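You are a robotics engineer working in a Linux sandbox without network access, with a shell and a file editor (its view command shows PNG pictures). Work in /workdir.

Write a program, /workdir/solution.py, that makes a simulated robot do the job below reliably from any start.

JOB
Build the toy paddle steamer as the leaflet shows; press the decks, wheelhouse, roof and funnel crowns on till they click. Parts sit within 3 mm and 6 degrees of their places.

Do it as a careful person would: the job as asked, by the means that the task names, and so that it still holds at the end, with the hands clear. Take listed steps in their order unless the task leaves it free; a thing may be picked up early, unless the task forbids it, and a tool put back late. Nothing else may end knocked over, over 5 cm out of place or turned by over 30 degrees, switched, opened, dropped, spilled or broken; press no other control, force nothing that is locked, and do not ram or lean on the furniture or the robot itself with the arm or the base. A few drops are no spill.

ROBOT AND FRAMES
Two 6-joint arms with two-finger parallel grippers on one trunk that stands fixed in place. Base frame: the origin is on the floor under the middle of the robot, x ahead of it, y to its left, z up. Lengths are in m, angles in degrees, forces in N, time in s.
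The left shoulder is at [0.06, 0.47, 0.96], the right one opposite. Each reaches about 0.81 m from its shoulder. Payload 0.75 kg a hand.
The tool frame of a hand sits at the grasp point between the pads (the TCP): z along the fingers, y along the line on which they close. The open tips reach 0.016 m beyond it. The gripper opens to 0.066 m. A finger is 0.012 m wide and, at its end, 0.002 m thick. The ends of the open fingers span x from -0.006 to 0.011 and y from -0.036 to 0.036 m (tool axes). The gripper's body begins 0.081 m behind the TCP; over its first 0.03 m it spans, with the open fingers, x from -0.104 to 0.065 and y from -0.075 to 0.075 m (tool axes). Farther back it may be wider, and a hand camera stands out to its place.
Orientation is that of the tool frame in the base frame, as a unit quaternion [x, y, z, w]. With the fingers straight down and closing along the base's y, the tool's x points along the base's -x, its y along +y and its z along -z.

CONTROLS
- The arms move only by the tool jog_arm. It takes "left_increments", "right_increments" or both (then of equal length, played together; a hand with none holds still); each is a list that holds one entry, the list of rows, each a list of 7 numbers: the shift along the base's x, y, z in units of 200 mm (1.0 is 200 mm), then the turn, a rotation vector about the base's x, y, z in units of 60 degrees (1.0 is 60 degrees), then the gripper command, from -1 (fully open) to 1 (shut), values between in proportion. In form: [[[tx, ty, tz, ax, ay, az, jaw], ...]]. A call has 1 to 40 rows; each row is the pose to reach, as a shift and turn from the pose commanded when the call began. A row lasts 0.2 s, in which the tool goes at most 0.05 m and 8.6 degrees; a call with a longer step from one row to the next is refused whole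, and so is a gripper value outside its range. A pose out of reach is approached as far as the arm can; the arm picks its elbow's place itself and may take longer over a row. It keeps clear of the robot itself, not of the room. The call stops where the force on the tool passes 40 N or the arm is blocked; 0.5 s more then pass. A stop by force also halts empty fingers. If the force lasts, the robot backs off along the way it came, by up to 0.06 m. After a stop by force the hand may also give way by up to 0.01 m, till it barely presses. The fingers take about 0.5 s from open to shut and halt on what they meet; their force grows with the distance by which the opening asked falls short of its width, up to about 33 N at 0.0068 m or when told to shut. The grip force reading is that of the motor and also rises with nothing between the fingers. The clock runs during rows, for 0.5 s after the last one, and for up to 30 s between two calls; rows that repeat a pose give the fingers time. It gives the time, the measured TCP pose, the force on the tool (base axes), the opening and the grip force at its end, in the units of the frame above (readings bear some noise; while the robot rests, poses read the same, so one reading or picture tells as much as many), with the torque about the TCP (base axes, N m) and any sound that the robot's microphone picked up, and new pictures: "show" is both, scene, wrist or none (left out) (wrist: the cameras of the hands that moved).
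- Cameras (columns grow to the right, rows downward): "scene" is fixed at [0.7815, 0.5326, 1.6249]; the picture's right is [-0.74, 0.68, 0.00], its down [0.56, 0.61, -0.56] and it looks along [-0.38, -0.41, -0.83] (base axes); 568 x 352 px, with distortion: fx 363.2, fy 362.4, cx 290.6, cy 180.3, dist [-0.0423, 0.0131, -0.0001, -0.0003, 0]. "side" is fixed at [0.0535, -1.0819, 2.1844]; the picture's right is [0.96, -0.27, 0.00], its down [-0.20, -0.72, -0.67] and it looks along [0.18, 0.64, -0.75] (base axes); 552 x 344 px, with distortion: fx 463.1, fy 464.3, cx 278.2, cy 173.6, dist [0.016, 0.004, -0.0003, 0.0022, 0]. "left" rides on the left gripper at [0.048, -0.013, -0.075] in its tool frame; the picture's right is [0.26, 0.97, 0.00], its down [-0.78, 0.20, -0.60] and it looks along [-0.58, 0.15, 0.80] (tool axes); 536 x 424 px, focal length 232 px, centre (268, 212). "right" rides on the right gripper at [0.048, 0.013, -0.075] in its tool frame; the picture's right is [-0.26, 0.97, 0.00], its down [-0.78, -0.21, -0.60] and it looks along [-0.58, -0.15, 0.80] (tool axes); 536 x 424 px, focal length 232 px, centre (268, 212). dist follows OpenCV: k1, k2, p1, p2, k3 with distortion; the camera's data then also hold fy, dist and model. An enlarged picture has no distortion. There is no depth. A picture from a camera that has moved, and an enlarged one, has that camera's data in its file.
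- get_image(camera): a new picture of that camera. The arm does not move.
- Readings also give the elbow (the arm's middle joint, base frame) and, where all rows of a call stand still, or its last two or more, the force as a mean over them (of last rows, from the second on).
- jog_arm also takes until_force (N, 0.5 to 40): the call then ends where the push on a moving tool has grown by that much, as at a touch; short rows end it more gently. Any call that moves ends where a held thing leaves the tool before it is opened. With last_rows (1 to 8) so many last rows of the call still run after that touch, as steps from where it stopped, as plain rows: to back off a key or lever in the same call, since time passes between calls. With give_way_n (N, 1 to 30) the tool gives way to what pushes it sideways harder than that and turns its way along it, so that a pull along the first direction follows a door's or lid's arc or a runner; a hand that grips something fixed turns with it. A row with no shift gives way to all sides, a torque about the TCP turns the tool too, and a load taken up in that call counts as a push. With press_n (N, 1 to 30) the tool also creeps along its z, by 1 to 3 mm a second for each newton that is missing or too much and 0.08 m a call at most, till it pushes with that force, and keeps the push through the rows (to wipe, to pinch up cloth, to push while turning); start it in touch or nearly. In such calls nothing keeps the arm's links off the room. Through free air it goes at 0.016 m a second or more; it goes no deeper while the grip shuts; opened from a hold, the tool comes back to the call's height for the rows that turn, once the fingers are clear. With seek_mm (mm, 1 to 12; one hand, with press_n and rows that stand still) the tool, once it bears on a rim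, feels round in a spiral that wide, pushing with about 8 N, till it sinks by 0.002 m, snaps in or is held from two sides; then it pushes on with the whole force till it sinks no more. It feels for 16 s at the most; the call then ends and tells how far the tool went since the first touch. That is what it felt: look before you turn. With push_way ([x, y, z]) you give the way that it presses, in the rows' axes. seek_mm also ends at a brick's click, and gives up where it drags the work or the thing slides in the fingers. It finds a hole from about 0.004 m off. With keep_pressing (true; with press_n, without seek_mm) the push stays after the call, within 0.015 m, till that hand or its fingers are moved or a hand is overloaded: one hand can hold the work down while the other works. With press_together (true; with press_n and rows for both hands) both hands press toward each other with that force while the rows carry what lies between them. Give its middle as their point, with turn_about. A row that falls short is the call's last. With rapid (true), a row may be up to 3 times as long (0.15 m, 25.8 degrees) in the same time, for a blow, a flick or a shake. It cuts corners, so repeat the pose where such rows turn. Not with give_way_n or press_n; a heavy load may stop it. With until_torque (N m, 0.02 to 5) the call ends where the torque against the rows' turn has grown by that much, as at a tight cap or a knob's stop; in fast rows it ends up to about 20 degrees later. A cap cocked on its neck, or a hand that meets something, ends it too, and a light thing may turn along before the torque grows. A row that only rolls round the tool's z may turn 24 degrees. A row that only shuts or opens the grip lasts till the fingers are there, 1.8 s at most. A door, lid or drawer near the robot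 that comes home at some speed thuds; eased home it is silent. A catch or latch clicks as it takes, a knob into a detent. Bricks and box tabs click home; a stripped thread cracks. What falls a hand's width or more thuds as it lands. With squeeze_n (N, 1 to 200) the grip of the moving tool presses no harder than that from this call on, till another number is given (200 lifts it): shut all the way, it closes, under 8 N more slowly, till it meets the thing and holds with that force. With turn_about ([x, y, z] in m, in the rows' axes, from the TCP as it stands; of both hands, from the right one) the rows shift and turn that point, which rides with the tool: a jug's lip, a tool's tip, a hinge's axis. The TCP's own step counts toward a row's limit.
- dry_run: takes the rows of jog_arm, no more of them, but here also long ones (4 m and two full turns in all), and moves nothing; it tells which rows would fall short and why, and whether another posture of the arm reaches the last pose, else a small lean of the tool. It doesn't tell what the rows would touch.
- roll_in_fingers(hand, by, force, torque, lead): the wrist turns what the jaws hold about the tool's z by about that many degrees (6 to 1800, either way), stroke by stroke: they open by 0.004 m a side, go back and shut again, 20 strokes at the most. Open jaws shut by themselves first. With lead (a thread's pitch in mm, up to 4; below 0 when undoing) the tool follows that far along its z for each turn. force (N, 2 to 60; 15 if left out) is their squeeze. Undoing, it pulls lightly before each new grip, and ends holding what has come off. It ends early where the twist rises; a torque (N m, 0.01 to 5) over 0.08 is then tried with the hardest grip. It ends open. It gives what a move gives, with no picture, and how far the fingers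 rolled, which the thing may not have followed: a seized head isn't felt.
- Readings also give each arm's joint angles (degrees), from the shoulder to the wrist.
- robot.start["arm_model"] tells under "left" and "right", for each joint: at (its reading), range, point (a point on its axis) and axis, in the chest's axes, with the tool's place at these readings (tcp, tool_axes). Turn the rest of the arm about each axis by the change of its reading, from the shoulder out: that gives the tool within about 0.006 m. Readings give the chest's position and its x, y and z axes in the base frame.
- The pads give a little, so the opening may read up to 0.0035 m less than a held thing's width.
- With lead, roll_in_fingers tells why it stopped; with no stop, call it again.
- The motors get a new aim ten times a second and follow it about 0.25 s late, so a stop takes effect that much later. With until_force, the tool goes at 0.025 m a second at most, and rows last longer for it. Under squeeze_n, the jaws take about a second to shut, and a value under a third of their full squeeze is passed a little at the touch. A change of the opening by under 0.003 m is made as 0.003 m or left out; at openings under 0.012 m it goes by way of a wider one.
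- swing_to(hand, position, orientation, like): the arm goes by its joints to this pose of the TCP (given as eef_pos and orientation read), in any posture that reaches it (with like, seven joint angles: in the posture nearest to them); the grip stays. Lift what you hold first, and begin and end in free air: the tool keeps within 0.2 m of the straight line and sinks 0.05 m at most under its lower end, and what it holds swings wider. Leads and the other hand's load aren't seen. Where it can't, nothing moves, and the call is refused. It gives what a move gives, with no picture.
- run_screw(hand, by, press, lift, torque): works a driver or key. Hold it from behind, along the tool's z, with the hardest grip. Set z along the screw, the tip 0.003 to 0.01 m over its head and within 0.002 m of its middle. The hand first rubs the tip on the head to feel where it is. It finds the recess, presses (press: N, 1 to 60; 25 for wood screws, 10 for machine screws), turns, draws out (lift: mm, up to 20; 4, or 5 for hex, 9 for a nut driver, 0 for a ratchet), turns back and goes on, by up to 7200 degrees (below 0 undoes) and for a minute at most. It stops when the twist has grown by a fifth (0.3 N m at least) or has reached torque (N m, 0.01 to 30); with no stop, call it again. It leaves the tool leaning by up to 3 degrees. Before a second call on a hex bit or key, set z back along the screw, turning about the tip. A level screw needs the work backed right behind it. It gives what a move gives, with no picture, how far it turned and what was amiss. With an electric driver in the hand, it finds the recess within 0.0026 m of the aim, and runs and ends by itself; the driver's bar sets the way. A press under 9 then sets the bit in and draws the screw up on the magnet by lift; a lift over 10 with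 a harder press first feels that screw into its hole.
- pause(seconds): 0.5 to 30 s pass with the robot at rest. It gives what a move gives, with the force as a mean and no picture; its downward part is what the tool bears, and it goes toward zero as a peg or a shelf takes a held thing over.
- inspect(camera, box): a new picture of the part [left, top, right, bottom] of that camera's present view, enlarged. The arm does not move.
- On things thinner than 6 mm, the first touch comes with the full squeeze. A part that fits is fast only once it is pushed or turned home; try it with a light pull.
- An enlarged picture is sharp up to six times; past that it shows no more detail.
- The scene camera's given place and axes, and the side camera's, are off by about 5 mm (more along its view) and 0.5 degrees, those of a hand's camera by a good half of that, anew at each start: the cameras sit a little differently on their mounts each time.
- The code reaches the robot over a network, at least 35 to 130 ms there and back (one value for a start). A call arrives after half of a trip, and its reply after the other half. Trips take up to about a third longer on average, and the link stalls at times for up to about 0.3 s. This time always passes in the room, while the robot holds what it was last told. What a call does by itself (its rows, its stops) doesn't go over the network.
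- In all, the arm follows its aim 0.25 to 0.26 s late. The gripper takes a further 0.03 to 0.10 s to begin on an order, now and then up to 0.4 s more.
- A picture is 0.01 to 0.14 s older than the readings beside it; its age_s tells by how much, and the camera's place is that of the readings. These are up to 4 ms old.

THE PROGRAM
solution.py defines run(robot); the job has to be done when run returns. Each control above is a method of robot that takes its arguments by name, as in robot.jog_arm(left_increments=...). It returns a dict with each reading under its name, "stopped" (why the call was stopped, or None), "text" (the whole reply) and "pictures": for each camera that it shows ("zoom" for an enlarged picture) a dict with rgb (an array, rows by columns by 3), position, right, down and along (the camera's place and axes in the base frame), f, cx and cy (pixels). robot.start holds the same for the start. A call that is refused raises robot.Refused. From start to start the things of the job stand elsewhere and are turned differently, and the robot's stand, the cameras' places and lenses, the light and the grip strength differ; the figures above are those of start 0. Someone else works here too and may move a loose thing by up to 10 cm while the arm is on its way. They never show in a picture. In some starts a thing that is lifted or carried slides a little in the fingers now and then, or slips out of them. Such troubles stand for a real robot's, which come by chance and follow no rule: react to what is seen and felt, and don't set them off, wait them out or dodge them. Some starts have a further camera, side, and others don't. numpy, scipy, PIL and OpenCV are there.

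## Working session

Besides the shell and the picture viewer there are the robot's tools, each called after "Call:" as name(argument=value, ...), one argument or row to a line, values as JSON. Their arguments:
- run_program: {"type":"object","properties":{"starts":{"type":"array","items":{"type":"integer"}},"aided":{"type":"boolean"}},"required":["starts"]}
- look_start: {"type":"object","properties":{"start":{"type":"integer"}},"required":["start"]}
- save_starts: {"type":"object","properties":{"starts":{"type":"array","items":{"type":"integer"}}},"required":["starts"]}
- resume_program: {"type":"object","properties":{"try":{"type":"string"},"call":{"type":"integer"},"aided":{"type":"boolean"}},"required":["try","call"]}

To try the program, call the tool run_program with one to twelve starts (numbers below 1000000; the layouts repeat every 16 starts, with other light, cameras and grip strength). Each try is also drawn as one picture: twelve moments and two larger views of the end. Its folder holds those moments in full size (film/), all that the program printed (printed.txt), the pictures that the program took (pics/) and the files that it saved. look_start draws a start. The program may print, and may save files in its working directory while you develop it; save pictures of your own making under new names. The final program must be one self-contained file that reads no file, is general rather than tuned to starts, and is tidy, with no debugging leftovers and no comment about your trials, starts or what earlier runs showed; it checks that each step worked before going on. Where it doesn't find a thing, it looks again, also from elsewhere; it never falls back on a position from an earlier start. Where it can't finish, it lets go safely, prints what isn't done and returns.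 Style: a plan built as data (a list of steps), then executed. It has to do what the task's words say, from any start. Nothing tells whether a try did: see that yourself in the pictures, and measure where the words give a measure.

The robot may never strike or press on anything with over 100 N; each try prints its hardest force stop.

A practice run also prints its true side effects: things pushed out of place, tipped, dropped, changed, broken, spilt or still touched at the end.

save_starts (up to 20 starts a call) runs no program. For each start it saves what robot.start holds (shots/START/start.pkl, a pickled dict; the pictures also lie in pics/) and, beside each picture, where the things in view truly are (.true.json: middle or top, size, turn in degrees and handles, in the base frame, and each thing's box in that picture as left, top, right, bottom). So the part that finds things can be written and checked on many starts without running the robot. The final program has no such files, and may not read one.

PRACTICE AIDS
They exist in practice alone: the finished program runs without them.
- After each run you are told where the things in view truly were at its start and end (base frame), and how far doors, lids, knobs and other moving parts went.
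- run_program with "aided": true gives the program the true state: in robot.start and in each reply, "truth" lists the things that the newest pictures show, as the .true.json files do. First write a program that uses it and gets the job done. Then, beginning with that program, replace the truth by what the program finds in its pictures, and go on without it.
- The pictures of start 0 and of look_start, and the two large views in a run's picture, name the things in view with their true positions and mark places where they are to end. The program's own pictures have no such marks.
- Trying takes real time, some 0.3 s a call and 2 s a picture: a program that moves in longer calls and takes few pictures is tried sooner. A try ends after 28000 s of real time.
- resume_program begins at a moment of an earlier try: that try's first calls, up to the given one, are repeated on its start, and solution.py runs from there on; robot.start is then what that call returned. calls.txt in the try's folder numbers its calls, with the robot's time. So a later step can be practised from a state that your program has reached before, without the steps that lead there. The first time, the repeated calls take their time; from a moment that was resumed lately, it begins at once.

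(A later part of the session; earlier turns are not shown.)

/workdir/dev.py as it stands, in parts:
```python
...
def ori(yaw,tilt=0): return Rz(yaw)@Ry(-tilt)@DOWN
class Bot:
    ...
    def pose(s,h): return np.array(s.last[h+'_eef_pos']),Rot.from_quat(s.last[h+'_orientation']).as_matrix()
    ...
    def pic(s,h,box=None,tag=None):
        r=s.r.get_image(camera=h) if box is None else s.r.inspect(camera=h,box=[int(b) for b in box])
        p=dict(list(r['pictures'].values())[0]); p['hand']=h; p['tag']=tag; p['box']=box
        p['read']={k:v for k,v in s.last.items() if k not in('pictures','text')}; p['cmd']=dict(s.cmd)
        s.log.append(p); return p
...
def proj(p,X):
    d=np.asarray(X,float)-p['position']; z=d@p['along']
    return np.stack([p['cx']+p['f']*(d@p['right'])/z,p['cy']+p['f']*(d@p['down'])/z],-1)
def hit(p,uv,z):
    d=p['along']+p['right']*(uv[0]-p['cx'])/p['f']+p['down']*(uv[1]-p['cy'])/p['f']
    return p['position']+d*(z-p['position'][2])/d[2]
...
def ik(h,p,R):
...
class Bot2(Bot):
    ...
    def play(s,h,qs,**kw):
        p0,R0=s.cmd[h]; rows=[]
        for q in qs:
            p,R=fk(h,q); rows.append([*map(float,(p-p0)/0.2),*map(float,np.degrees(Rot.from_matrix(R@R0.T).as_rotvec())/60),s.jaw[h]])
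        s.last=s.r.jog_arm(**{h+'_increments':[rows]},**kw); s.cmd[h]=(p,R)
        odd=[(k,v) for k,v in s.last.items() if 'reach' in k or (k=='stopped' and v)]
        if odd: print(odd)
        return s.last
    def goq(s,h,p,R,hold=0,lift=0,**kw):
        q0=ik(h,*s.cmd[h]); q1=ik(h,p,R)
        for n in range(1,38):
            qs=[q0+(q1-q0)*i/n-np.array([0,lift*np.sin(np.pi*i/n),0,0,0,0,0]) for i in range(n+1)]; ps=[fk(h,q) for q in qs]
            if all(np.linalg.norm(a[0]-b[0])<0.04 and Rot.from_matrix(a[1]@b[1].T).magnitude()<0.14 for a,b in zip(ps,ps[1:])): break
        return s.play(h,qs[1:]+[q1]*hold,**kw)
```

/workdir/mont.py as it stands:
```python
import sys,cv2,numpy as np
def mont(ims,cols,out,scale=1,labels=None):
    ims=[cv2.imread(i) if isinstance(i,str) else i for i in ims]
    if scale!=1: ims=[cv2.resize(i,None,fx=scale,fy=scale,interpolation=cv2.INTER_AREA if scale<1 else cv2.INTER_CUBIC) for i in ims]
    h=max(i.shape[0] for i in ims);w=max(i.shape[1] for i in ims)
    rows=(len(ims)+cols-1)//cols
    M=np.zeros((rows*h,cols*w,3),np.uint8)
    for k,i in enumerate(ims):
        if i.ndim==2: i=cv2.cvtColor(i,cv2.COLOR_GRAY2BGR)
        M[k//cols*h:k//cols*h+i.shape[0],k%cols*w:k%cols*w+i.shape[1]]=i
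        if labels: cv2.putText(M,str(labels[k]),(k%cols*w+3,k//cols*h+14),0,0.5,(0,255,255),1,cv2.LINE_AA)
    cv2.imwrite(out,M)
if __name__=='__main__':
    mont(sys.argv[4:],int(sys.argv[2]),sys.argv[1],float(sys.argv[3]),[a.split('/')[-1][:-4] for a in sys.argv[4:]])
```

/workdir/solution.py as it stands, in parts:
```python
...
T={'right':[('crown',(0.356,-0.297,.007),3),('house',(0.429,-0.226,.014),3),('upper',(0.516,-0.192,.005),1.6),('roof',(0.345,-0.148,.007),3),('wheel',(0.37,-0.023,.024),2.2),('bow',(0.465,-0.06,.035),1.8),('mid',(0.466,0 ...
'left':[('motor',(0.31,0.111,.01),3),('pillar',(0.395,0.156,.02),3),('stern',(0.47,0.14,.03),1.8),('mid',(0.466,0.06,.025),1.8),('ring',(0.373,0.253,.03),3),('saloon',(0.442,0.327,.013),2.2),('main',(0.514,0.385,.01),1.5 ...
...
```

View /workdir/v/a.png

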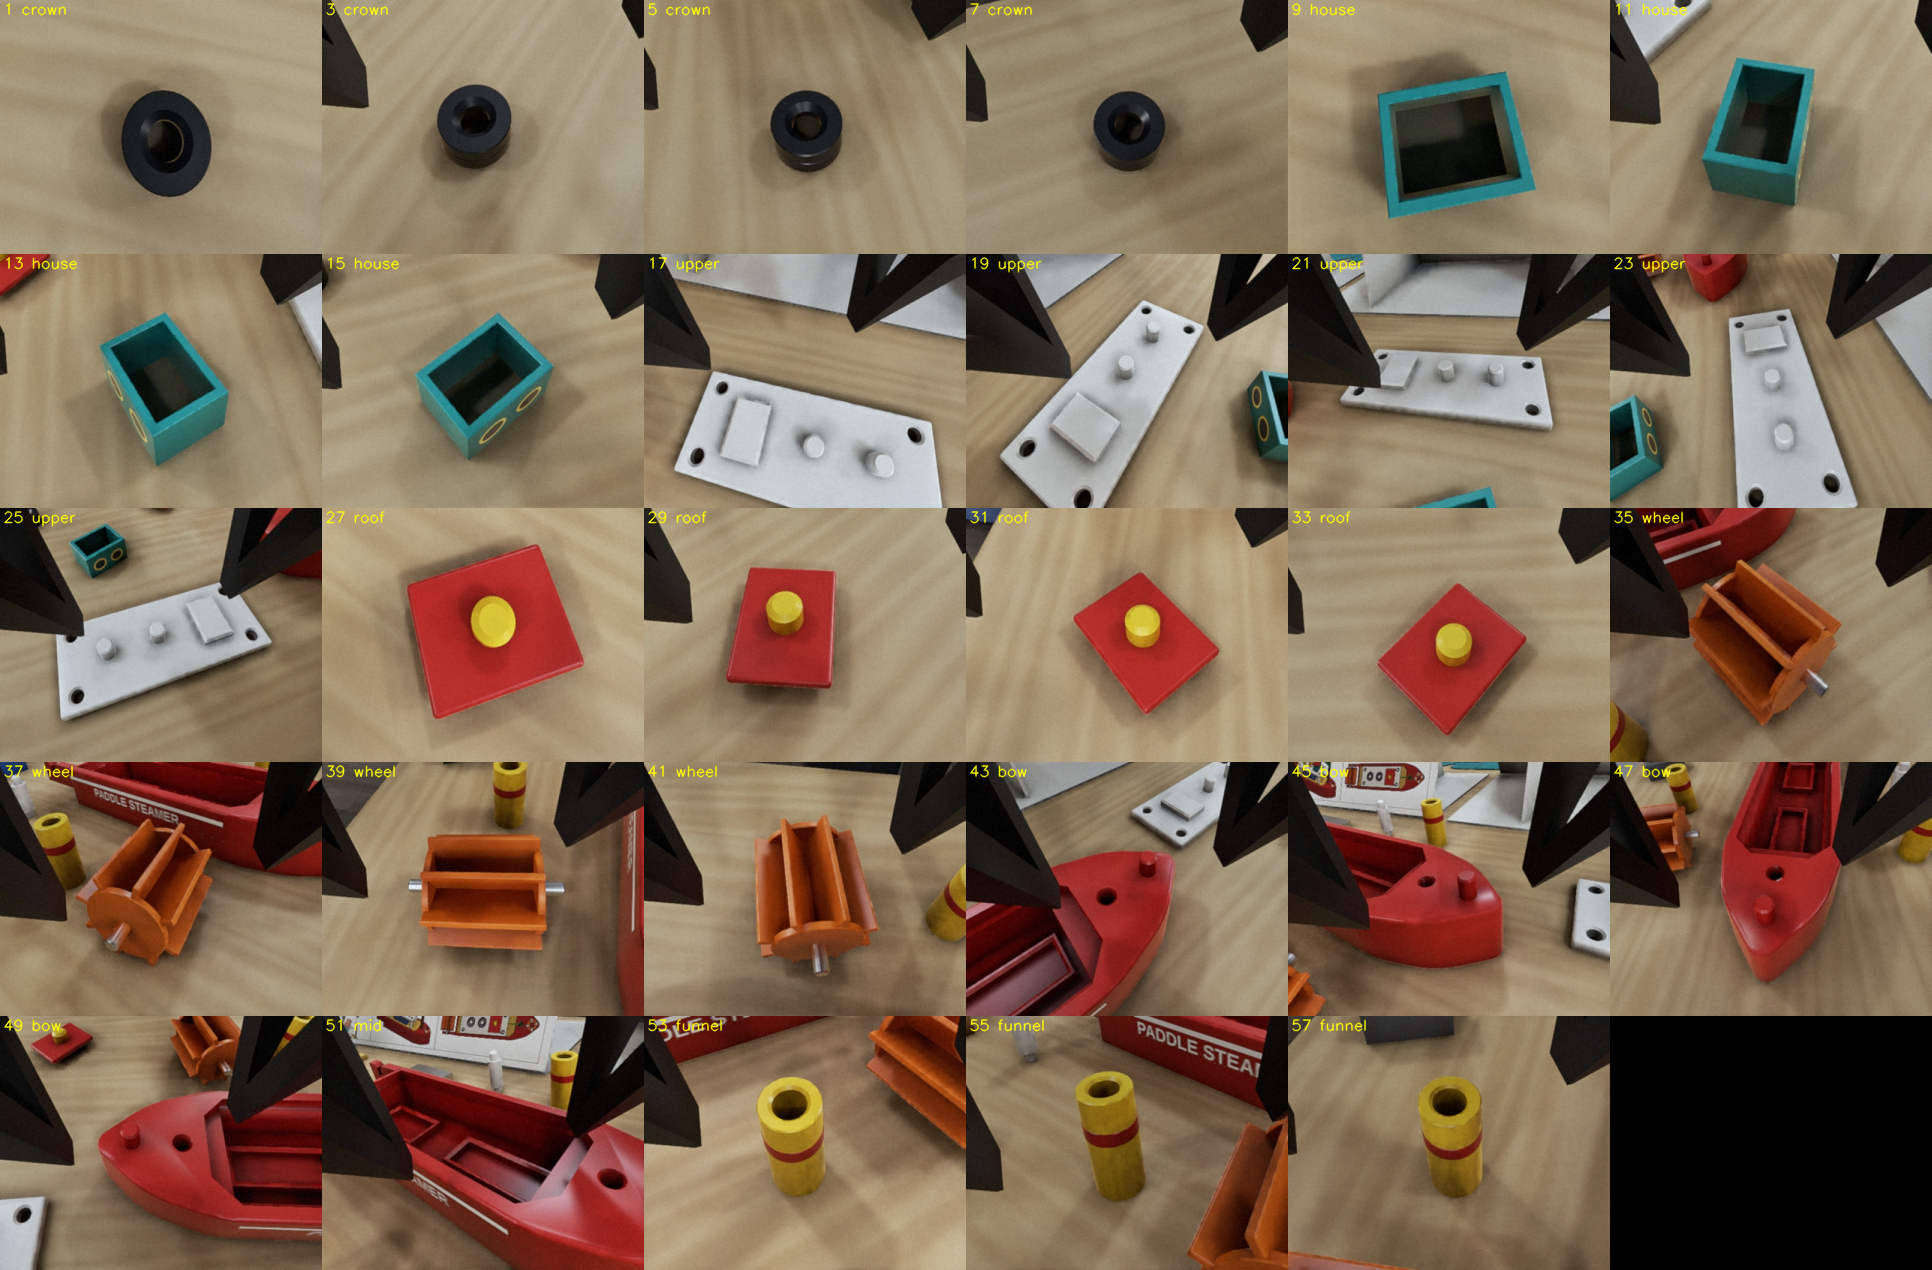

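View /workdir/v/b.png

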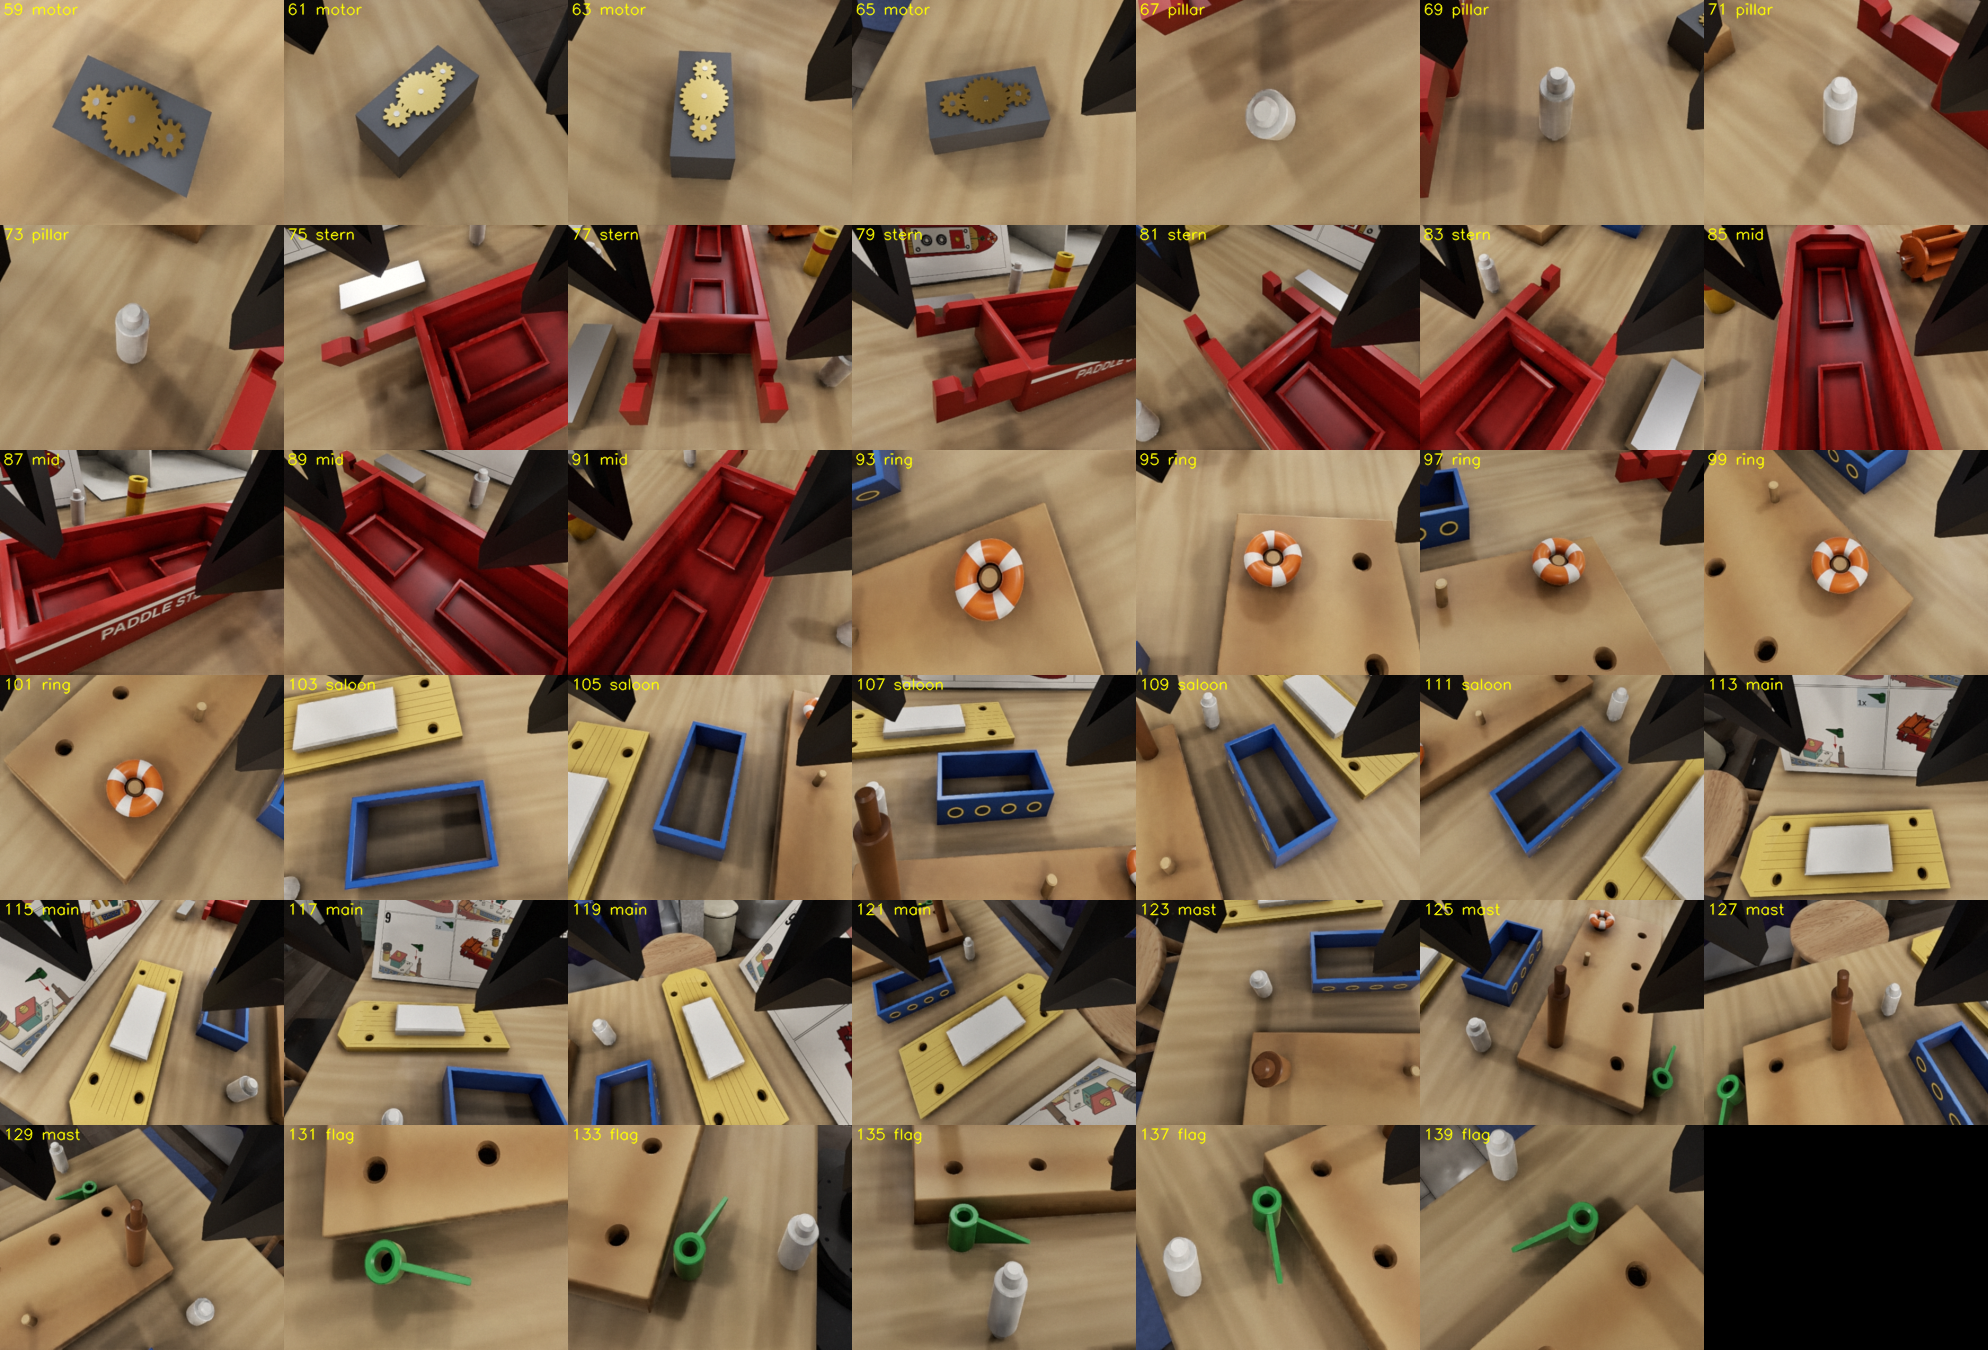

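```bash
cd /workdir; cat > sfm.py <<'E'
import sys
from dev import *
import scipy.sparse as sp, scipy.sparse.linalg as spl
run=sys.argv[1]
st,log=pickle.load(open(run+'/log.pkl','rb'))
idx=[i for i,p in enumerate(log) if p['box'] is None]; W=[log[i] for i in idx]
masks={}
for h in('left','right'):
    g=np.percentile([p['rgb'].max(2) for p in W if p['hand']==h],75,axis=0)
    masks[h]=cv2.erode((g>75).astype(np.uint8),np.ones((13,13),np.uint8))
sift=cv2.SIFT_create(2500,contrastThreshold=0.015,enable_precise_upscale=True)
F=[]
for p in W:
    k,d=sift.detectAndCompute(cv2.cvtColor(p['rgb'],cv2.COLOR_RGB2GRAY),masks[p['hand']])
    d=np.sqrt(d/d.sum(1,keepdims=True)); F.append(((np.array([a.pt for a in k])+0.5-[268,212])/231.5,d))
Rs=np.array([np.array([p['right'],p['down'],p['along']]).T for p in W]); Rs=Rot.from_matrix(Rs).as_matrix(); ts=np.array([p['position'] for p in W])
R0=Rs.copy(); t0=ts.copy()
par={}
def find(a):
    while par.setdefault(a,a)!=a: par[a]=par[par[a]]; a=par[a]
    return a
for i in range(len(W)):
    for j in range(i):
        if Rs[i][:,2]@Rs[j][:,2]<0.5: continue
        S=F[i][1]@F[j][1].T; b=S.argmax(1); top=np.partition(S,-2,1)[:,-2:]
        ok=(np.sqrt(np.maximum(2-2*top[:,1],0))<0.8*np.sqrt(np.maximum(2-2*top[:,0],0)))&(S.argmax(0)[b]==np.arange(len(b)))
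        a=np.nonzero(ok)[0]; b=b[ok]
        if len(a)<20: continue
        E,m=cv2.findEssentialMat(F[i][0][a],F[j][0][b],np.eye(3),cv2.RANSAC,0.999,0.8/231)
        if E is None or m.sum()<20: continue
        Ra,Rb,_=cv2.decomposeEssentialMat(E[:3])
        if min(Rot.from_matrix(X@Rs[i].T@Rs[j]).magnitude() for X in(Ra,Rb))>0.15: continue
        for x,y in zip(a[m.ravel()>0],b[m.ravel()>0]): par[find((i,x))]=find((j,y))
tr={}
for k in list(par): tr.setdefault(find(k),[]).append(k)
tr=[t for t in tr.values() if len({a for a,_ in t})==len(t) and len(t)>=3]
ci=np.array([a for t in tr for a,_ in t]); pi=np.array([k for k,t in enumerate(tr) for _ in t]); uv=np.array([F[a][0][b] for t in tr for a,b in t])
print(len(tr),len(ci),np.bincount(ci))
ray=np.c_[uv,np.ones(len(uv))]; ray/=np.linalg.norm(ray,axis=1,keepdims=True)
def tri():
    d=np.einsum('nij,nj->ni',Rs[ci],ray); A=np.eye(3)-d[:,:,None]*d[:,None]*(1-1e-4)
    H=np.zeros((len(tr),3,3)); g=np.zeros((len(tr),3)); np.add.at(H,pi,A); np.add.at(g,pi,np.einsum('nij,nj->ni',A,ts[ci]+d*0.5))
    return np.linalg.solve(H,g[...,None])[...,0]
def skew(v):
    S=np.zeros(v.shape[:-1]+(3,3)); S[...,0,1]=-v[...,2];S[...,0,2]=v[...,1];S[...,1,2]=-v[...,0]; return S-np.swapaxes(S,-1,-2)
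n=len(W); K=np.zeros((2,4)); hi=np.array([p['hand']=='right' for p in W]).astype(int)[ci]
for it in range(70):
    if it in(0,10,20,30,40): X=tri()
    c=max(0.5,20*0.9**it)
    Y=np.einsum('nji,nj->ni',Rs[ci],X[pi]-ts[ci]); z=np.maximum(Y[:,2],0.02); x=Y[:,:2]/z[:,None]; r2=(uv**2).sum(1,keepdims=True)
    r=(x-uv+K[hi,:1]*uv+K[hi,1:3]+K[hi,3:]*uv*r2)*231.5; e=np.linalg.norm(r,axis=1); w=np.sqrt((Y[:,2]>0.03)/(1+(e/c)**2)**(1 if it<45 else 2))/0.4
    P=np.zeros((len(z),2,3)); P[:,0,0]=P[:,1,1]=1; P[:,:,2]=-x; P*=(231.5/z*w)[:,None,None]
    JX=P@np.swapaxes(Rs[ci],1,2); JR=JX@skew(X[pi]-ts[ci]); JK=np.concatenate([uv[:,:,None],np.tile(np.eye(2),(len(z),1,1)),(uv*r2)[:,:,None]],2)*(231.5*w)[:,None,None]
    cols=np.concatenate([ci[:,None]*6+np.arange(6),6*n+hi[:,None]*4+np.arange(4),6*n+8+pi[:,None]*3+np.arange(3)],1)
    J=sp.csr_matrix((np.concatenate([-JX,JR,JK,JX],2).ravel(),(np.repeat(np.arange(2*len(z)),13),np.repeat(cols,2,0).ravel())),shape=(2*len(z),6*n+8+3*len(X)))
    pw=np.r_[np.tile([1/0.01**2]*3+[1/0.06**2]*3,n),[1e14 if it<50 or len(sys.argv)<3 else 1]*8,np.ones(3*len(X))*30]
    pr=np.r_[np.c_[ts-t0,Rot.from_matrix(Rs@np.swapaxes(R0,1,2)).as_rotvec()].ravel(),K.ravel(),np.zeros(3*len(X))]
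    H=(J.T@J+sp.diags(pw)).tocsr(); g=J.T@(r*w[:,None]).ravel()+pw*pr; m=6*n+8
    C=np.zeros((len(X),3,3)); np.add.at(C,pi,np.swapaxes(JX,1,2)@JX); Ci=sp.bsr_matrix((np.linalg.inv(C+30*np.eye(3)),np.arange(len(X)),np.arange(len(X)+1))).tocsr()
    B=H[:m,m:]; S=(H[:m,:m]-B@Ci@B.T).toarray(); dc=-np.linalg.solve(S,g[:m]-B@(Ci@g[m:])); dx=-Ci@(g[m:]+B.T@dc)
    d=dc[:6*n].reshape(n,6); ts+=d[:,:3]; Rs=Rot.from_rotvec(d[:,3:]).as_matrix()@Rs; X+=dx.reshape(-1,3); K+=dc[6*n:].reshape(2,4)
    if it%10==9: print(it,np.median(e),(e<1).mean(),K.round(4).ravel())
sd=np.sqrt(np.diag(np.linalg.inv(S)))[:6*n].reshape(n,6)
pickle.dump((idx,Rs,ts,X,np.bincount(ci,e<1,n),S),open(run+'/sfm.pkl','wb'))
for i,p in enumerate(W):
    if i%3==0: print(idx[i],p['tag'],int((e[ci==i]<1).sum()),((ts[i]-t0[i])*1000).round(1),np.degrees(Rot.from_matrix(Rs[i]@R0[i].T).as_rotvec()).round(2))
E
time python3 sfm.py runs/008_start7 k
```

```text
1311 5992 [  0   0  27   0   0   0  39   0   0   0   0  38   0  27   0  35   0   8 225  47   0   0 217  47   0 274   8 215  25   8   5 272  18  12  31 254  24  13   9  48 257  32   6   5 253  21 167  63 222
 162  43 246  81 329 113  68 142 119 272  97  69 340  62  79  72 329  22 262  76  57]
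9 0.29635980190249284 0.9302403204272364 [ 0. -0.  0.  0.  0.  0.  0. -0.]
19 0.2522785042516078 0.9424232309746329 [ 0.  0. -0.  0.  0. -0.  0. -0.]
29 0.2285079816676222 0.9454272363150867 [ 0.  0. -0.  0.  0. -0.  0. -0.]
39 0.19328405793805942 0.934913217623498 [ 0.  0. -0.  0.  0. -0.  0. -0.]
49 0.1631364044721486 0.9212283044058746 [ 0.  0. -0.  0.  0. -0.  0. -0.]
59 0.15856129281896364 0.9205607476635514 [0.0049 0.0017 0.0003 0.0021 0.0248 0.0083 0.0072 0.0053]
69 0.1578243326403289 0.9205607476635514 [0.0049 0.0017 0.0003 0.0022 0.0253 0.0085 0.0072 0.0054]
0 crown 0 [0. 0. 0.] [0. 0. 0.]
6 crown 0 [0. 0. 0.] [0. 0. 0.]
12 house 33 [-2.4  2.3  1.5] [ 2.13  1.22 -0.83]
18 upper 0 [0. 0. 0.] [0. 0. 0.]
24 upper 0 [0. 0. 0.] [0. 0. 0.]
30 roof 30 [-0.8  0.5 -0.2] [ 1.78  1.37 -1.06]
36 wheel 216 [-1.5 -2.6  1.8] [ 0.86  0.59 -0.87]
42 bow 0 [0. 0. 0.] [0. 0. 0.]
48 bow 0 [0. 0. 0.] [0. 0. 0.]
54 funnel 203 [-0.6 -4.4  1.3] [ 0.83  0.71 -0.68]
60 motor 5 [ 0.8  6.7 -1.6] [-0.02  0.51  0.94]
66 pillar 10 [-0.8  4.4  0.4] [-0.26 -0.47  0.15]
72 pillar 21 [3.2 1.9 0.7] [ 0.39 -0.77  0.55]
78 stern 37 [-4.1 -2.3 -2.1] [-0.12 -0.59  1.11]
84 mid 5 [ 2.   2.5 -2.1] [-0.02  0.33 -0.1 ]
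90 mid 17 [ 0.4  3.  -0.5] [ 0.38 -0.31  0.41]
96 ring 201 [-1.5  0.5 -1.4] [-0.31 -0.06  0.62]
102 saloon 226 [-1.8 -3.   0.1] [ 0.35 -0.37  0.64]
108 saloon 97 [ 3.3 -2.1 -0.4] [-0.02 -0.41  0.5 ]
114 main 92 [-2.7 -0.6 -0.5] [ 0.12 -0.23  0.65]
120 main 64 [5.7 0.5 0.3] [ 0.42 -0.59  0.35]
126 mast 72 [ 3.9 -1.2  0.8] [-0.18 -0.43  0.39]
132 flag 21 [-1.2  2.5 -2.9] [ 0.06 -0.55  0.82]
138 flag 54 [ 1.6  2.9 -2.5] [ 0.34 -0.52  0.46]
real	1m40.432s
user	2m51.767s
sys	0m0.439s
```

```bash
cd /workdir; cat >> dev.py <<'E'
def camR(p): return Rot.from_matrix(np.array([p['right'],p['down'],p['along']]).T).as_matrix()
E
cat > solution.py <<'E'
import sys; sys.path.insert(0,'/workdir')
from dev import *
def run(robot):
    b=Bot2(robot); h='right'; rng=np.random.default_rng(0)
    b.goq('left',[0.33,0.4,1.05],ori(0))
    P=np.array([0.46,0.0,0.83]); R=ori(80,20); q0=ik(h,P,R); print(q0)
    ref=[]
    def rep(t):
        p,Rm=b.pose(h); q=np.array(b.last[h+'_joint angles'])
        im=b.pic(h,[180,30,359,171],tag=t); g=cv2.GaussianBlur(im['rgb'][:,:,1].astype(np.float32),(0,0),1)
        if not ref: ref.extend([g,hit(im,(268,212),0.765)])
        s,_=cv2.phaseCorrelate(ref[0].copy(),g.copy(),cv2.createHanningWindow(g.shape[::-1],cv2.CV_32F))
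        k=((ref[1]-im['position'])@im['along'])/im['f']*1000
        pr=(proj(im,ref[1])-[268,212])*k
        print(f'{t:10s}',((p-P)*1000).round(1),'dq',np.delete(q-q0,2).round(1),'seen',(np.array(s)*k).round(2),'unread',(np.array(s)*k-pr).round(2))
    b.goq(h,P+[0,0,0.05],R)
    def appr(sg,n=5,amp=2.5):
        b.goq(h,P+[0,0,0.05]+rng.uniform(-.02,.02,3),R)
        d=np.array(sg)*amp
        b.play(h,[q0+d,q0+d]+[q0+d*(1-i/n) for i in range(1,n+1)]+[q0])
    A=[1,-1,0,1,1,1,1]
    for i in range(5): appr(A,5); rep('n5')
    for i in range(4): appr(A,2); rep('n2')
    for i in range(4): appr(A,15); rep('n15')
    for j in (0,3,4,5,6):
        B=list(A); B[j]*=-1
        for i in range(2): appr(B,5); rep(f'flip{j}')
    for j in (0,4,5):
        appr(A,5); rep('n5')
        for k in range(1,7):
            q=q0.copy(); q[j]-=0.1*k; b.play(h,[q,q]); rep(f'j{j} {k}')
E
```

```text
(no output)
```

Call:
run_program(
  starts=[7],
)

```text
start 7: the program crashed; ended at 5 s after 4 calls; force stops 0; side effects: none; picture: runs/009_start7/film.png
truly, at the start (base frame, m): boat hull middle [0.467, 0.041, 0.758], turned -91.0 degrees; ballast bar middle [0.54, 0.149, 0.741], turned 88.0 degrees; clockwork motor middle [0.31, 0.111, 0.744], turned -151.0 degrees; paddle wheel middle [0.37, -0.023, 0.758], turned -74.0 degrees; deck pillar middle [0.421, 0.4, 0.754], turned -17.0 degrees; deck pillar middle [0.395, 0.156, 0.754], turned -79.0 degrees; deck pillar middle [0.256, 0.369, 0.754], turned 18.0 degrees; deck pillar middle [0.554, 0.069, 0.754], turned 136.0 degrees; boat funnel middle [0.364, 0.045, 0.756], turned 171.0 degrees; boat funnel middle [0.555, 0.006, 0.756], turned 166.0 degrees; boat saloon middle [0.442, 0.327, 0.747],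 turned -88.0 degrees; boat mast middle [0.372, 0.383, 0.785], turned -90.0 degrees; boat flag middle [0.294, 0.368, 0.743], turned 72.0 degrees; life ring middle [0.373, 0.253, 0.763], turned -90.0 degrees; main deck middle [0.514, 0.385, 0.743], turned 98.0 degrees; funnel crown middle [0.553, -0.429, 0.741], turned -112.0 degrees
truly, at the end (base frame, m): boat hull middle [0.467, 0.041, 0.758], turned -91.0 degrees; ballast bar middle [0.54, 0.149, 0.741], turned 88.0 degrees; clockwork motor middle [0.31, 0.111, 0.744], turned -151.0 degrees; paddle wheel middle [0.37, -0.023, 0.758], turned -74.0 degrees; deck pillar middle [0.421, 0.4, 0.754], turned -17.0 degrees; deck pillar middle [0.395, 0.156, 0.754], turned -79.0 degrees; deck pillar middle [0.256, 0.369, 0.754], turned 18.0 degrees; deck pillar middle [0.554, 0.069, 0.754], turned 136.0 degrees; boat funnel middle [0.364, 0.045, 0.756], turned 171.0 degrees; boat funnel middle [0.555, 0.006, 0.756], turned 166.0 degrees; boat saloon middle [0.442, 0.327, 0.747], turned -88.0 degrees; boat mast middle [0.372, 0.383, 0.785], turned -90.0 degrees; boat flag middle [0.294, 0.368, 0.743], turned 72.0 degrees; life ring middle [0.373, 0.253, 0.763], turned -90.0 degrees; main deck middle [0.514, 0.385, 0.743], turned 98.0 degrees; funnel crown middle [0.553, -0.429, 0.741], turned -112.0 degrees
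[ 46.05539212  51.23451498   0.          54.9575904   13.05999295  57.68871635 -39.38195451]
Traceback (most recent call last):
  File "solution.py", line 22, in run
    for i in range(5): appr(A,5); rep('n5')
                       ~~~~^^^^^
  File "solution.py", line 20, in appr
    b.play(h,[q0+d,q0+d]+[q0+d*(1-i/n) for i in range(1,n+1)]+[q0])
    ~~~~~~^^^^^^^^^^^^^^^^^^^^^^^^^^^^^^^^^^^^^^^^^^^^^^^^^^^^^^^^^
  File "/workdir/dev.py", line 68, in play
    s.last=s.r.jog_arm(**{h+'_increments':[rows]},**kw); s.cmd[h]=(p,R)
           ~~~~~~~~~~~^^^^^^^^^^^^^^^^^^^^^^^^^^^^^^^^^
Refused: row 1 steps farther than a row can; nothing moved
```

```bash
cd /workdir; cat $(ls -d runs/* | tail -1)/printed.txt | head -30
```

```text
[ 46.05539212  51.23451498   0.          54.9575904   13.05999295  57.68871635 -39.38195451]
Traceback (most recent call last):
  File "solution.py", line 22, in run
    for i in range(5): appr(A,5); rep('n5')
                       ~~~~^^^^^
  File "solution.py", line 20, in appr
    b.play(h,[q0+d,q0+d]+[q0+d*(1-i/n) for i in range(1,n+1)]+[q0])
    ~~~~~~^^^^^^^^^^^^^^^^^^^^^^^^^^^^^^^^^^^^^^^^^^^^^^^^^^^^^^^^^
  File "/workdir/dev.py", line 68, in play
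    s.last=s.r.jog_arm(**{h+'_increments':[rows]},**kw); s.cmd[h]=(p,R)
           ~~~~~~~~~~~^^^^^^^^^^^^^^^^^^^^^^^^^^^^^^^^^
Refused: row 1 steps farther than a row can; nothing moved
```

```bash
cd /workdir; sed -i 's/P+\[0,0,0.05\]+rng.uniform(-.02,.02,3)/P+[0,0,0.02]+rng.uniform(-.01,.01,3)/' solution.py
```

```text
(no output)
```

Call:
run_program(
  starts=[7],
)

```text
start 7: the program crashed; ended at 17 s after 16 calls; force stops 0; side effects: none; picture: runs/010_start7/film.png
truly, at the start (base frame, m): boat hull middle [0.467, 0.041, 0.758], turned -91.0 degrees; ballast bar middle [0.54, 0.149, 0.741], turned 88.0 degrees; clockwork motor middle [0.31, 0.111, 0.744], turned -151.0 degrees; paddle wheel middle [0.37, -0.023, 0.758], turned -74.0 degrees; deck pillar middle [0.421, 0.4, 0.754], turned -17.0 degrees; deck pillar middle [0.395, 0.156, 0.754], turned -79.0 degrees; deck pillar middle [0.256, 0.369, 0.754], turned 18.0 degrees; deck pillar middle [0.554, 0.069, 0.754], turned 136.0 degrees; boat funnel middle [0.364, 0.045, 0.756], turned 171.0 degrees; boat funnel middle [0.555, 0.006, 0.756], turned 166.0 degrees; boat saloon middle [0.442, 0.327, 0.747], turned -88.0 degrees; boat mast middle [0.372, 0.383, 0.785], turned -90.0 degrees; boat flag middle [0.294, 0.368, 0.743], turned 72.0 degrees; life ring middle [0.373, 0.253, 0.763], turned -90.0 degrees; main deck middle [0.514, 0.385, 0.743], turned 98.0 degrees; funnel crown middle [0.553, -0.429, 0.741], turned -112.0 degrees
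truly, at the end (base frame, m): boat hull middle [0.467, 0.041, 0.758], turned -91.0 degrees; ballast bar middle [0.54, 0.149, 0.741], turned 88.0 degrees; clockwork motor middle [0.31, 0.111, 0.744], turned -151.0 degrees; paddle wheel middle [0.37, -0.023, 0.758], turned -74.0 degrees; deck pillar middle [0.421, 0.4, 0.754], turned -17.0 degrees; deck pillar middle [0.395, 0.156, 0.754], turned -79.0 degrees; deck pillar middle [0.256, 0.369, 0.754], turned 18.0 degrees; deck pillar middle [0.554, 0.069, 0.754], turned 136.0 degrees; boat funnel middle [0.364, 0.045, 0.756], turned 171.0 degrees; boat funnel middle [0.555, 0.006, 0.756], turned 166.0 degrees; boat saloon middle [0.442, 0.327, 0.747], turned -88.0 degrees; boat mast middle [0.372, 0.383, 0.785], turned -90.0 degrees; boat flag middle [0.294, 0.368, 0.743], turned 72.0 degrees; life ring middle [0.373, 0.253, 0.763], turned -90.0 degrees; main deck middle [0.514, 0.385, 0.743], turned 98.0 degrees; funnel crown middle [0.553, -0.429, 0.741], turned -112.0 degrees
[ 46.05539212  51.23451498   0.          54.9575904   13.05999295  57.68871635 -39.38195451]
n5         [-6.2 -2.4 -7.4] dq [ 0.1  0.5  0.2  0.1  1.1 -0.2] seen [-0.  0.] unread [-0.01  0.01]
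n5         [-6.  -3.5 -6.7] dq [ 0.   0.4  0.3  0.1  1.2 -0.3] seen [0.03 0.2 ] unread [-0.36 -0.27]
n5         [-5.6 -1.7 -7.3] dq [ 0.2  0.7 -0.2  0.   1.2 -0. ] seen [ 0.2  -0.07] unread [0.04 0.86]
n5         [-5.9 -1.3 -8.5] dq [ 0.2  0.8 -0.2  0.1  1.1 -0. ] seen [-0.09 -0.01] unread [-0.1   0.82]
Traceback (most recent call last):
  File "solution.py", line 22, in run
    for i in range(5): appr(A,5); rep('n5')
                       ~~~~^^^^^
  File "solution.py", line 20, in appr
    b.play(h,[q0+d,q0+d]+[q0+d*(1-i/n) for i in range(1,n+1)]+[q0])
    ~~~~~~^^^^^^^^^^^^^^^^^^^^^^^^^^^^^^^^^^^^^^^^^^^^^^^^^^^^^^^^^
  File "/workdir/dev.py", line 68, in play
    s.last=s.r.jog_arm(**{h+'_increments':[rows]},**kw); s.cmd[h]=(p,R)
           ~~~~~~~~~~~^^^^^^^^^^^^^^^^^^^^^^^^^^^^^^^^^
Refused: row 1 steps farther than a row can; nothing moved
```

```bash
cd /workdir; cat $(ls -d runs/* | tail -1)/printed.txt | head -24
```

```text
[ 46.05539212  51.23451498   0.          54.9575904   13.05999295  57.68871635 -39.38195451]
n5         [-6.2 -2.4 -7.4] dq [ 0.1  0.5  0.2  0.1  1.1 -0.2] seen [-0.  0.] unread [-0.01  0.01]
n5         [-6.  -3.5 -6.7] dq [ 0.   0.4  0.3  0.1  1.2 -0.3] seen [0.03 0.2 ] unread [-0.36 -0.27]
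n5         [-5.6 -1.7 -7.3] dq [ 0.2  0.7 -0.2  0.   1.2 -0. ] seen [ 0.2  -0.07] unread [0.04 0.86]
n5         [-5.9 -1.3 -8.5] dq [ 0.2  0.8 -0.2  0.1  1.1 -0. ] seen [-0.09 -0.01] unread [-0.1   0.82]
Traceback (most recent call last):
  File "solution.py", line 22, in run
    for i in range(5): appr(A,5); rep('n5')
                       ~~~~^^^^^
  File "solution.py", line 20, in appr
    b.play(h,[q0+d,q0+d]+[q0+d*(1-i/n) for i in range(1,n+1)]+[q0])
    ~~~~~~^^^^^^^^^^^^^^^^^^^^^^^^^^^^^^^^^^^^^^^^^^^^^^^^^^^^^^^^^
  File "/workdir/dev.py", line 68, in play
    s.last=s.r.jog_arm(**{h+'_increments':[rows]},**kw); s.cmd[h]=(p,R)
           ~~~~~~~~~~~^^^^^^^^^^^^^^^^^^^^^^^^^^^^^^^^^
```

```bash
cd /workdir; python3 - <<'E'
s=open('solution.py').read()
s=s.replace("b.play(h,[q0+d,q0+d]","b.play(h,[(ik(h,*b.cmd[h])+q0+d)/2,q0+d,q0+d]")
s=s.replace("s,_=cv2.phaseCorrelate(ref[0].copy(),g.copy(),cv2.createHanningWindow(g.shape[::-1],cv2.CV_32F))",
"""if len(ref)==2: ref.append(cv2.goodFeaturesToTrack(g,60,0.02,10,mask=cv2.erode((im['rgb'].max(2)>70).astype(np.uint8),np.ones((41,41),np.uint8))))
        nw,ok,_=cv2.calcOpticalFlowPyrLK(ref[0].astype(np.uint8),g.astype(np.uint8),ref[2],None,maxLevel=4); M,_=cv2.estimateAffine2D(ref[2],nw,ransacReprojThreshold=2); c=proj(im,hit(im,(268,212),0.765)); s=M@[268,212,1]-c""")
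open('solution.py','w').write(s)
E
```

```text
(no output)
```

Call:
run_program(
  starts=[7],
)

```text
start 7: the program ran to its end; ended at 112 s after 116 calls; force stops 0; side effects: none; picture: runs/011_start7/film.png
truly, at the start (base frame, m): boat hull middle [0.467, 0.041, 0.758], turned -91.0 degrees; ballast bar middle [0.54, 0.149, 0.741], turned 88.0 degrees; clockwork motor middle [0.31, 0.111, 0.744], turned -151.0 degrees; paddle wheel middle [0.37, -0.023, 0.758], turned -74.0 degrees; deck pillar middle [0.421, 0.4, 0.754], turned -17.0 degrees; deck pillar middle [0.395, 0.156, 0.754], turned -79.0 degrees; deck pillar middle [0.256, 0.369, 0.754], turned 18.0 degrees; deck pillar middle [0.554, 0.069, 0.754], turned 136.0 degrees; boat funnel middle [0.364, 0.045, 0.756], turned 171.0 degrees; boat funnel middle [0.555, 0.006, 0.756], turned 166.0 degrees; boat saloon middle [0.442, 0.327, 0.747], turned -88.0 degrees; boat mast middle [0.372, 0.383, 0.785], turned -90.0 degrees; boat flag middle [0.294, 0.368, 0.743], turned 72.0 degrees; life ring middle [0.373, 0.253, 0.763], turned -90.0 degrees; main deck middle [0.514, 0.385, 0.743], turned 98.0 degrees; funnel crown middle [0.553, -0.429, 0.741], turned -112.0 degrees
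truly, at the end (base frame, m): boat hull middle [0.467, 0.041, 0.758], turned -91.0 degrees; ballast bar middle [0.54, 0.149, 0.741], turned 88.0 degrees; clockwork motor middle [0.31, 0.111, 0.744], turned -151.0 degrees; paddle wheel middle [0.37, -0.023, 0.758], turned -74.0 degrees; deck pillar middle [0.421, 0.4, 0.754], turned -17.0 degrees; deck pillar middle [0.395, 0.156, 0.754], turned -79.0 degrees; deck pillar middle [0.256, 0.369, 0.754], turned 18.0 degrees; deck pillar middle [0.554, 0.069, 0.754], turned 136.0 degrees; boat funnel middle [0.364, 0.045, 0.756], turned 171.0 degrees; boat funnel middle [0.555, 0.006, 0.756], turned 166.0 degrees; boat saloon middle [0.442, 0.327, 0.747], turned -88.0 degrees; boat mast middle [0.372, 0.383, 0.785], turned -90.0 degrees; boat flag middle [0.294, 0.368, 0.743], turned 72.0 degrees; life ring middle [0.373, 0.253, 0.763], turned -90.0 degrees; main deck middle [0.514, 0.385, 0.743], turned 98.0 degrees; funnel crown middle [0.553, -0.429, 0.741], turned -112.0 degrees
  0.2  0.3 -0.1] seen [-0.06 -0.99] unread [0.23 0.05]
flip5      [-5.1 -2.1 -8.4] dq [ 0.1  0.8 -0.2 -0.2  1.1 -0.1] seen [ 0.99 -0.11] unread [-0.42 -0.22]
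flip6      [-6.1 -2.7 -9.5] dq [ 0.1  0.6  0.4  0.2  0.8 -0.8] seen [0.25 0.57] unread [-0.27 -0.83]
flip6      [-5.4 -2.2 -8.2] dq [ 0.2  0.4  0.6  0.   0.3 -0.6] seen [ 1.06 -0.33] unread [-0.1  -0.03]
n5         [-5.6 -1.4 -7.6] dq [ 0.1  0.9 -0.5  0.   1.5 -0.1] seen [ 0.14 -0.73] unread [-0.19 -0.34]
j0 1       [-5.6 -1.4 -7.6] dq [ 0.1  0.9 -0.5  0.   1.5 -0.2] seen [ 0.38 -0.51] unread [-0.   -0.16]
j0 2       [-3.  -2.6 -8.5] dq [ 0.   0.9 -0.2 -0.2  0.7 -0.3] seen [ 3.23 -1.92] unread [-0.79 -1.5 ]
j0 3       [-3.  -2.8 -9. ] dq [ 0.   0.9 -0.1 -0.2  0.6 -0.3] seen [ 3.39 -2.5 ] unread [-0.64 -2.32]
j0 4       [-2. -3. -9.] dq [-0.1  0.9 -0.1 -0.2  0.5 -0.3] seen [4.7  0.97] unread [0.02 1.64]
j0 5       [-0.4 -4.4 -8.9] dq [-0.3  0.9 -0.1 -0.2  0.5 -0.4] seen [8.99 3.37] unread [2.25 3.23]
j0 6       [-0.9 -5.9 -9.5] dq [-0.4  0.9 -0.1 -0.2  1.  -0.4] seen [6.3  3.47] unread [-0.31  1.33]
n5         [-7.3 -2.4 -8. ] dq [ 0.2  0.3  0.8  0.2  0.6 -0.3] seen [0.29 3.07] unread [0.99 2.15]
j4 1       [-7.3 -2.4 -8. ] dq [ 0.2  0.3  0.8  0.2  0.6 -0.3] seen [-0.73  1.88] unread [-0.03  0.96]
j4 2       [-6.9 -2.5 -8. ] dq [ 0.2  0.3  0.8  0.2  0.6 -0.5] seen [-0.08  1.07] unread [0.16 0.25]
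j4 3       [-6.9 -2.5 -8. ] dq [ 0.2  0.3  0.8  0.2  0.6 -0.5] seen [-0.21  1.2 ] unread [-0.06  0.43]
j4 4       [-5.2 -3.6 -8.5] dq [ 0.2  0.6  0.2 -0.5  1.1 -0.5] seen [2.86 4.01] unread [0.72 2.25]
j4 5       [-5.2 -3.6 -8.5] dq [ 0.2  0.6  0.2 -0.5  1.1 -0.5] seen [ 0.89 -1.38] unread [-1.25 -3.14]
j4 6       [-5.2 -3.6 -8.5] dq [ 0.2  0.6  0.2 -0.5  1.1 -0.5] seen [1.64 0.92] unread [-0.5  -0.84]
n5         [-4.9 -2.7 -8.4] dq [ 0.1  0.8 -0.1 -0.3  1.1 -0.2] seen [ 1.45 -0.17] unread [-0.63 -0.69]
j5 1       [-4.8 -2.6 -8.4] dq [ 0.1  0.8 -0.1 -0.3  1.1 -0.2] seen [ 1.25 -0.21] unread [-0.96 -0.61]
j5 2       [-4.7 -2.7 -8.4] dq [ 0.1  0.8 -0.1 -0.3  1.1 -0.2] seen [ 1.28 -0.21] unread [-0.97 -0.63]
j5 3       [-4.1 -1.6 -6.8] dq [ 0.1  0.9 -0.6 -0.3  1.3 -0.2] seen [ 2.28 -1.45] unread [0.01 0.17]
j5 4       [-2.4 -0.5 -8.4] dq [ 0.1  0.9 -0.2 -0.3  0.2 -0.2] seen [ 3.12 -3.97] unread [-0.39 -1.13]
j5 5       [-2.4 -0.5 -8.5] dq [ 0.1  0.9 -0.1 -0.3  0.2 -0.2] seen [ 3.11 -4.14] unread [-0.42 -1.33]
j5 6       [-2.4 -0.5 -8.5] dq [ 0.1  0.9 -0.1 -0.3  0.2 -0.2] seen [  2.7  -12.02] unread [-0.82 -9.2 ]
```

```bash
cd /workdir; cat $(ls -d runs/* | tail -1)/printed.txt | head -22; d=$(ls -d runs/* | tail -1); python3 mont.py v/a.png 3 0.6 $(ls $d/pics/*zoom.png | tail -3)
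```

```text
[ 46.05539212  51.23451498   0.          54.9575904   13.05999295  57.68871635 -39.38195451]
n5         [-6.4 -2.7 -6.4] dq [ 0.1  0.3  0.5  0.1  1.  -0.2] seen [-0.    0.01] unread [-0.    0.02]
n5         [-6.9 -3.  -7.8] dq [ 0.1  0.4  0.5  0.3  1.  -0.5] seen [0.12 3.13] unread [0.47 1.9 ]
n5         [-6.7 -1.8 -6.5] dq [ 0.2  0.6 -0.1  0.2  1.4 -0.2] seen [-1.17 -0.84] unread [-0.43 -0.31]
n5         [-5.7 -1.3 -7.9] dq [ 0.2  0.7  0.   0.   0.9 -0.2] seen [0.06 0.62] unread [-0.69  1.93]
n5         [-5.7 -3.8 -5.8] dq [ 0.   0.1  0.7  0.   0.9 -0.5] seen [1.54 1.91] unread [0.25 1.3 ]
n2         [-4.4 -4.  -5.7] dq [-0.1  0.4  0.1  0.   1.3 -0. ] seen [1.8  0.09] unread [-0.23  0.31]
n2         [-2.  -3.6 -9. ] dq [-0.1  1.  -0.5 -0.2  1.2 -0.1] seen [6.12 5.5 ] unread [1.35 5.02]
n2         [-4.3 -3.3 -8. ] dq [ 0.   0.4  0.5  0.1  0.5 -0.3] seen [ 1.31 -0.7 ] unread [-1.43 -0.49]
n2         [-3.4 -4.6 -6.8] dq [-0.2  0.4  0.3  0.   1.  -0.2] seen [ 3.09 -0.03] unread [-0.52 -0.57]
n15        [-6.6 -2.4 -8.5] dq [ 0.2  0.7  0.  -0.2  1.3 -0.3] seen [-0.12  1.17] unread [-0.39 -0.17]
n15        [-6.7 -2.2 -7.6] dq [ 0.2  0.5  0.2  0.   1.1 -0.4] seen [-0.02  0.72] unread [0.06 0.51]
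n15        [-6.8 -0.7 -6.8] dq [ 0.3  0.4  0.4  0.2  0.6 -0.1] seen [3.15 6.71] unread [4.29 8.  ]
n15        [-6.3 -2.  -8.3] dq [ 0.2  0.5  0.4  0.2  0.7 -0.4] seen [0.4  0.71] unread [0.51 0.62]
flip0      [-2.1 -5.7 -7.8] dq [-0.3  0.6  0.2  0.   1.  -0.1] seen [4.52 0.32] unread [-0.62 -0.78]
flip0      [-3.5 -6.4 -8.1] dq [-0.3  0.2  1.   0.   0.6 -0.4] seen [4.04 2.27] unread [-0.29 -0.67]
flip3      [-5.2 -1.8 -2.7] dq [ 0.1 -0.3  1.   0.1  0.1 -0.4] seen [ 0.23 -4.4 ] unread [-0.59 -0.46]
flip3      [-3.  -1.6 -3.3] dq [ 0.   0.3  0.   0.2  0.8 -0.6] seen [ 2.8  -3.36] unread [0.26 1.82]
flip4      [-5.6 -2.2 -8.7] dq [ 0.2  0.8 -0.3 -0.5  1.3 -0. ] seen [1.   0.55] unread [0.19 0.08]
flip4      [-5.8 -3.2 -8.5] dq [ 0.2  0.7  0.  -0.3  1.3 -0. ] seen [0.51 1.38] unread [-0.32 -0.23]
flip5      [-6.2 -1.6 -7.3] dq [ 0.2  0.3  0.7  0.2  0.3 -0.1] seen [-0.06 -0.99] unread [0.23 0.05]
flip5      [-5.1 -2.1 -8.4] dq [ 0.1  0.8 -0.2 -0.2  1.1 -0.1] seen [ 0.99 -0.11] unread [-0.42 -0.22]
```

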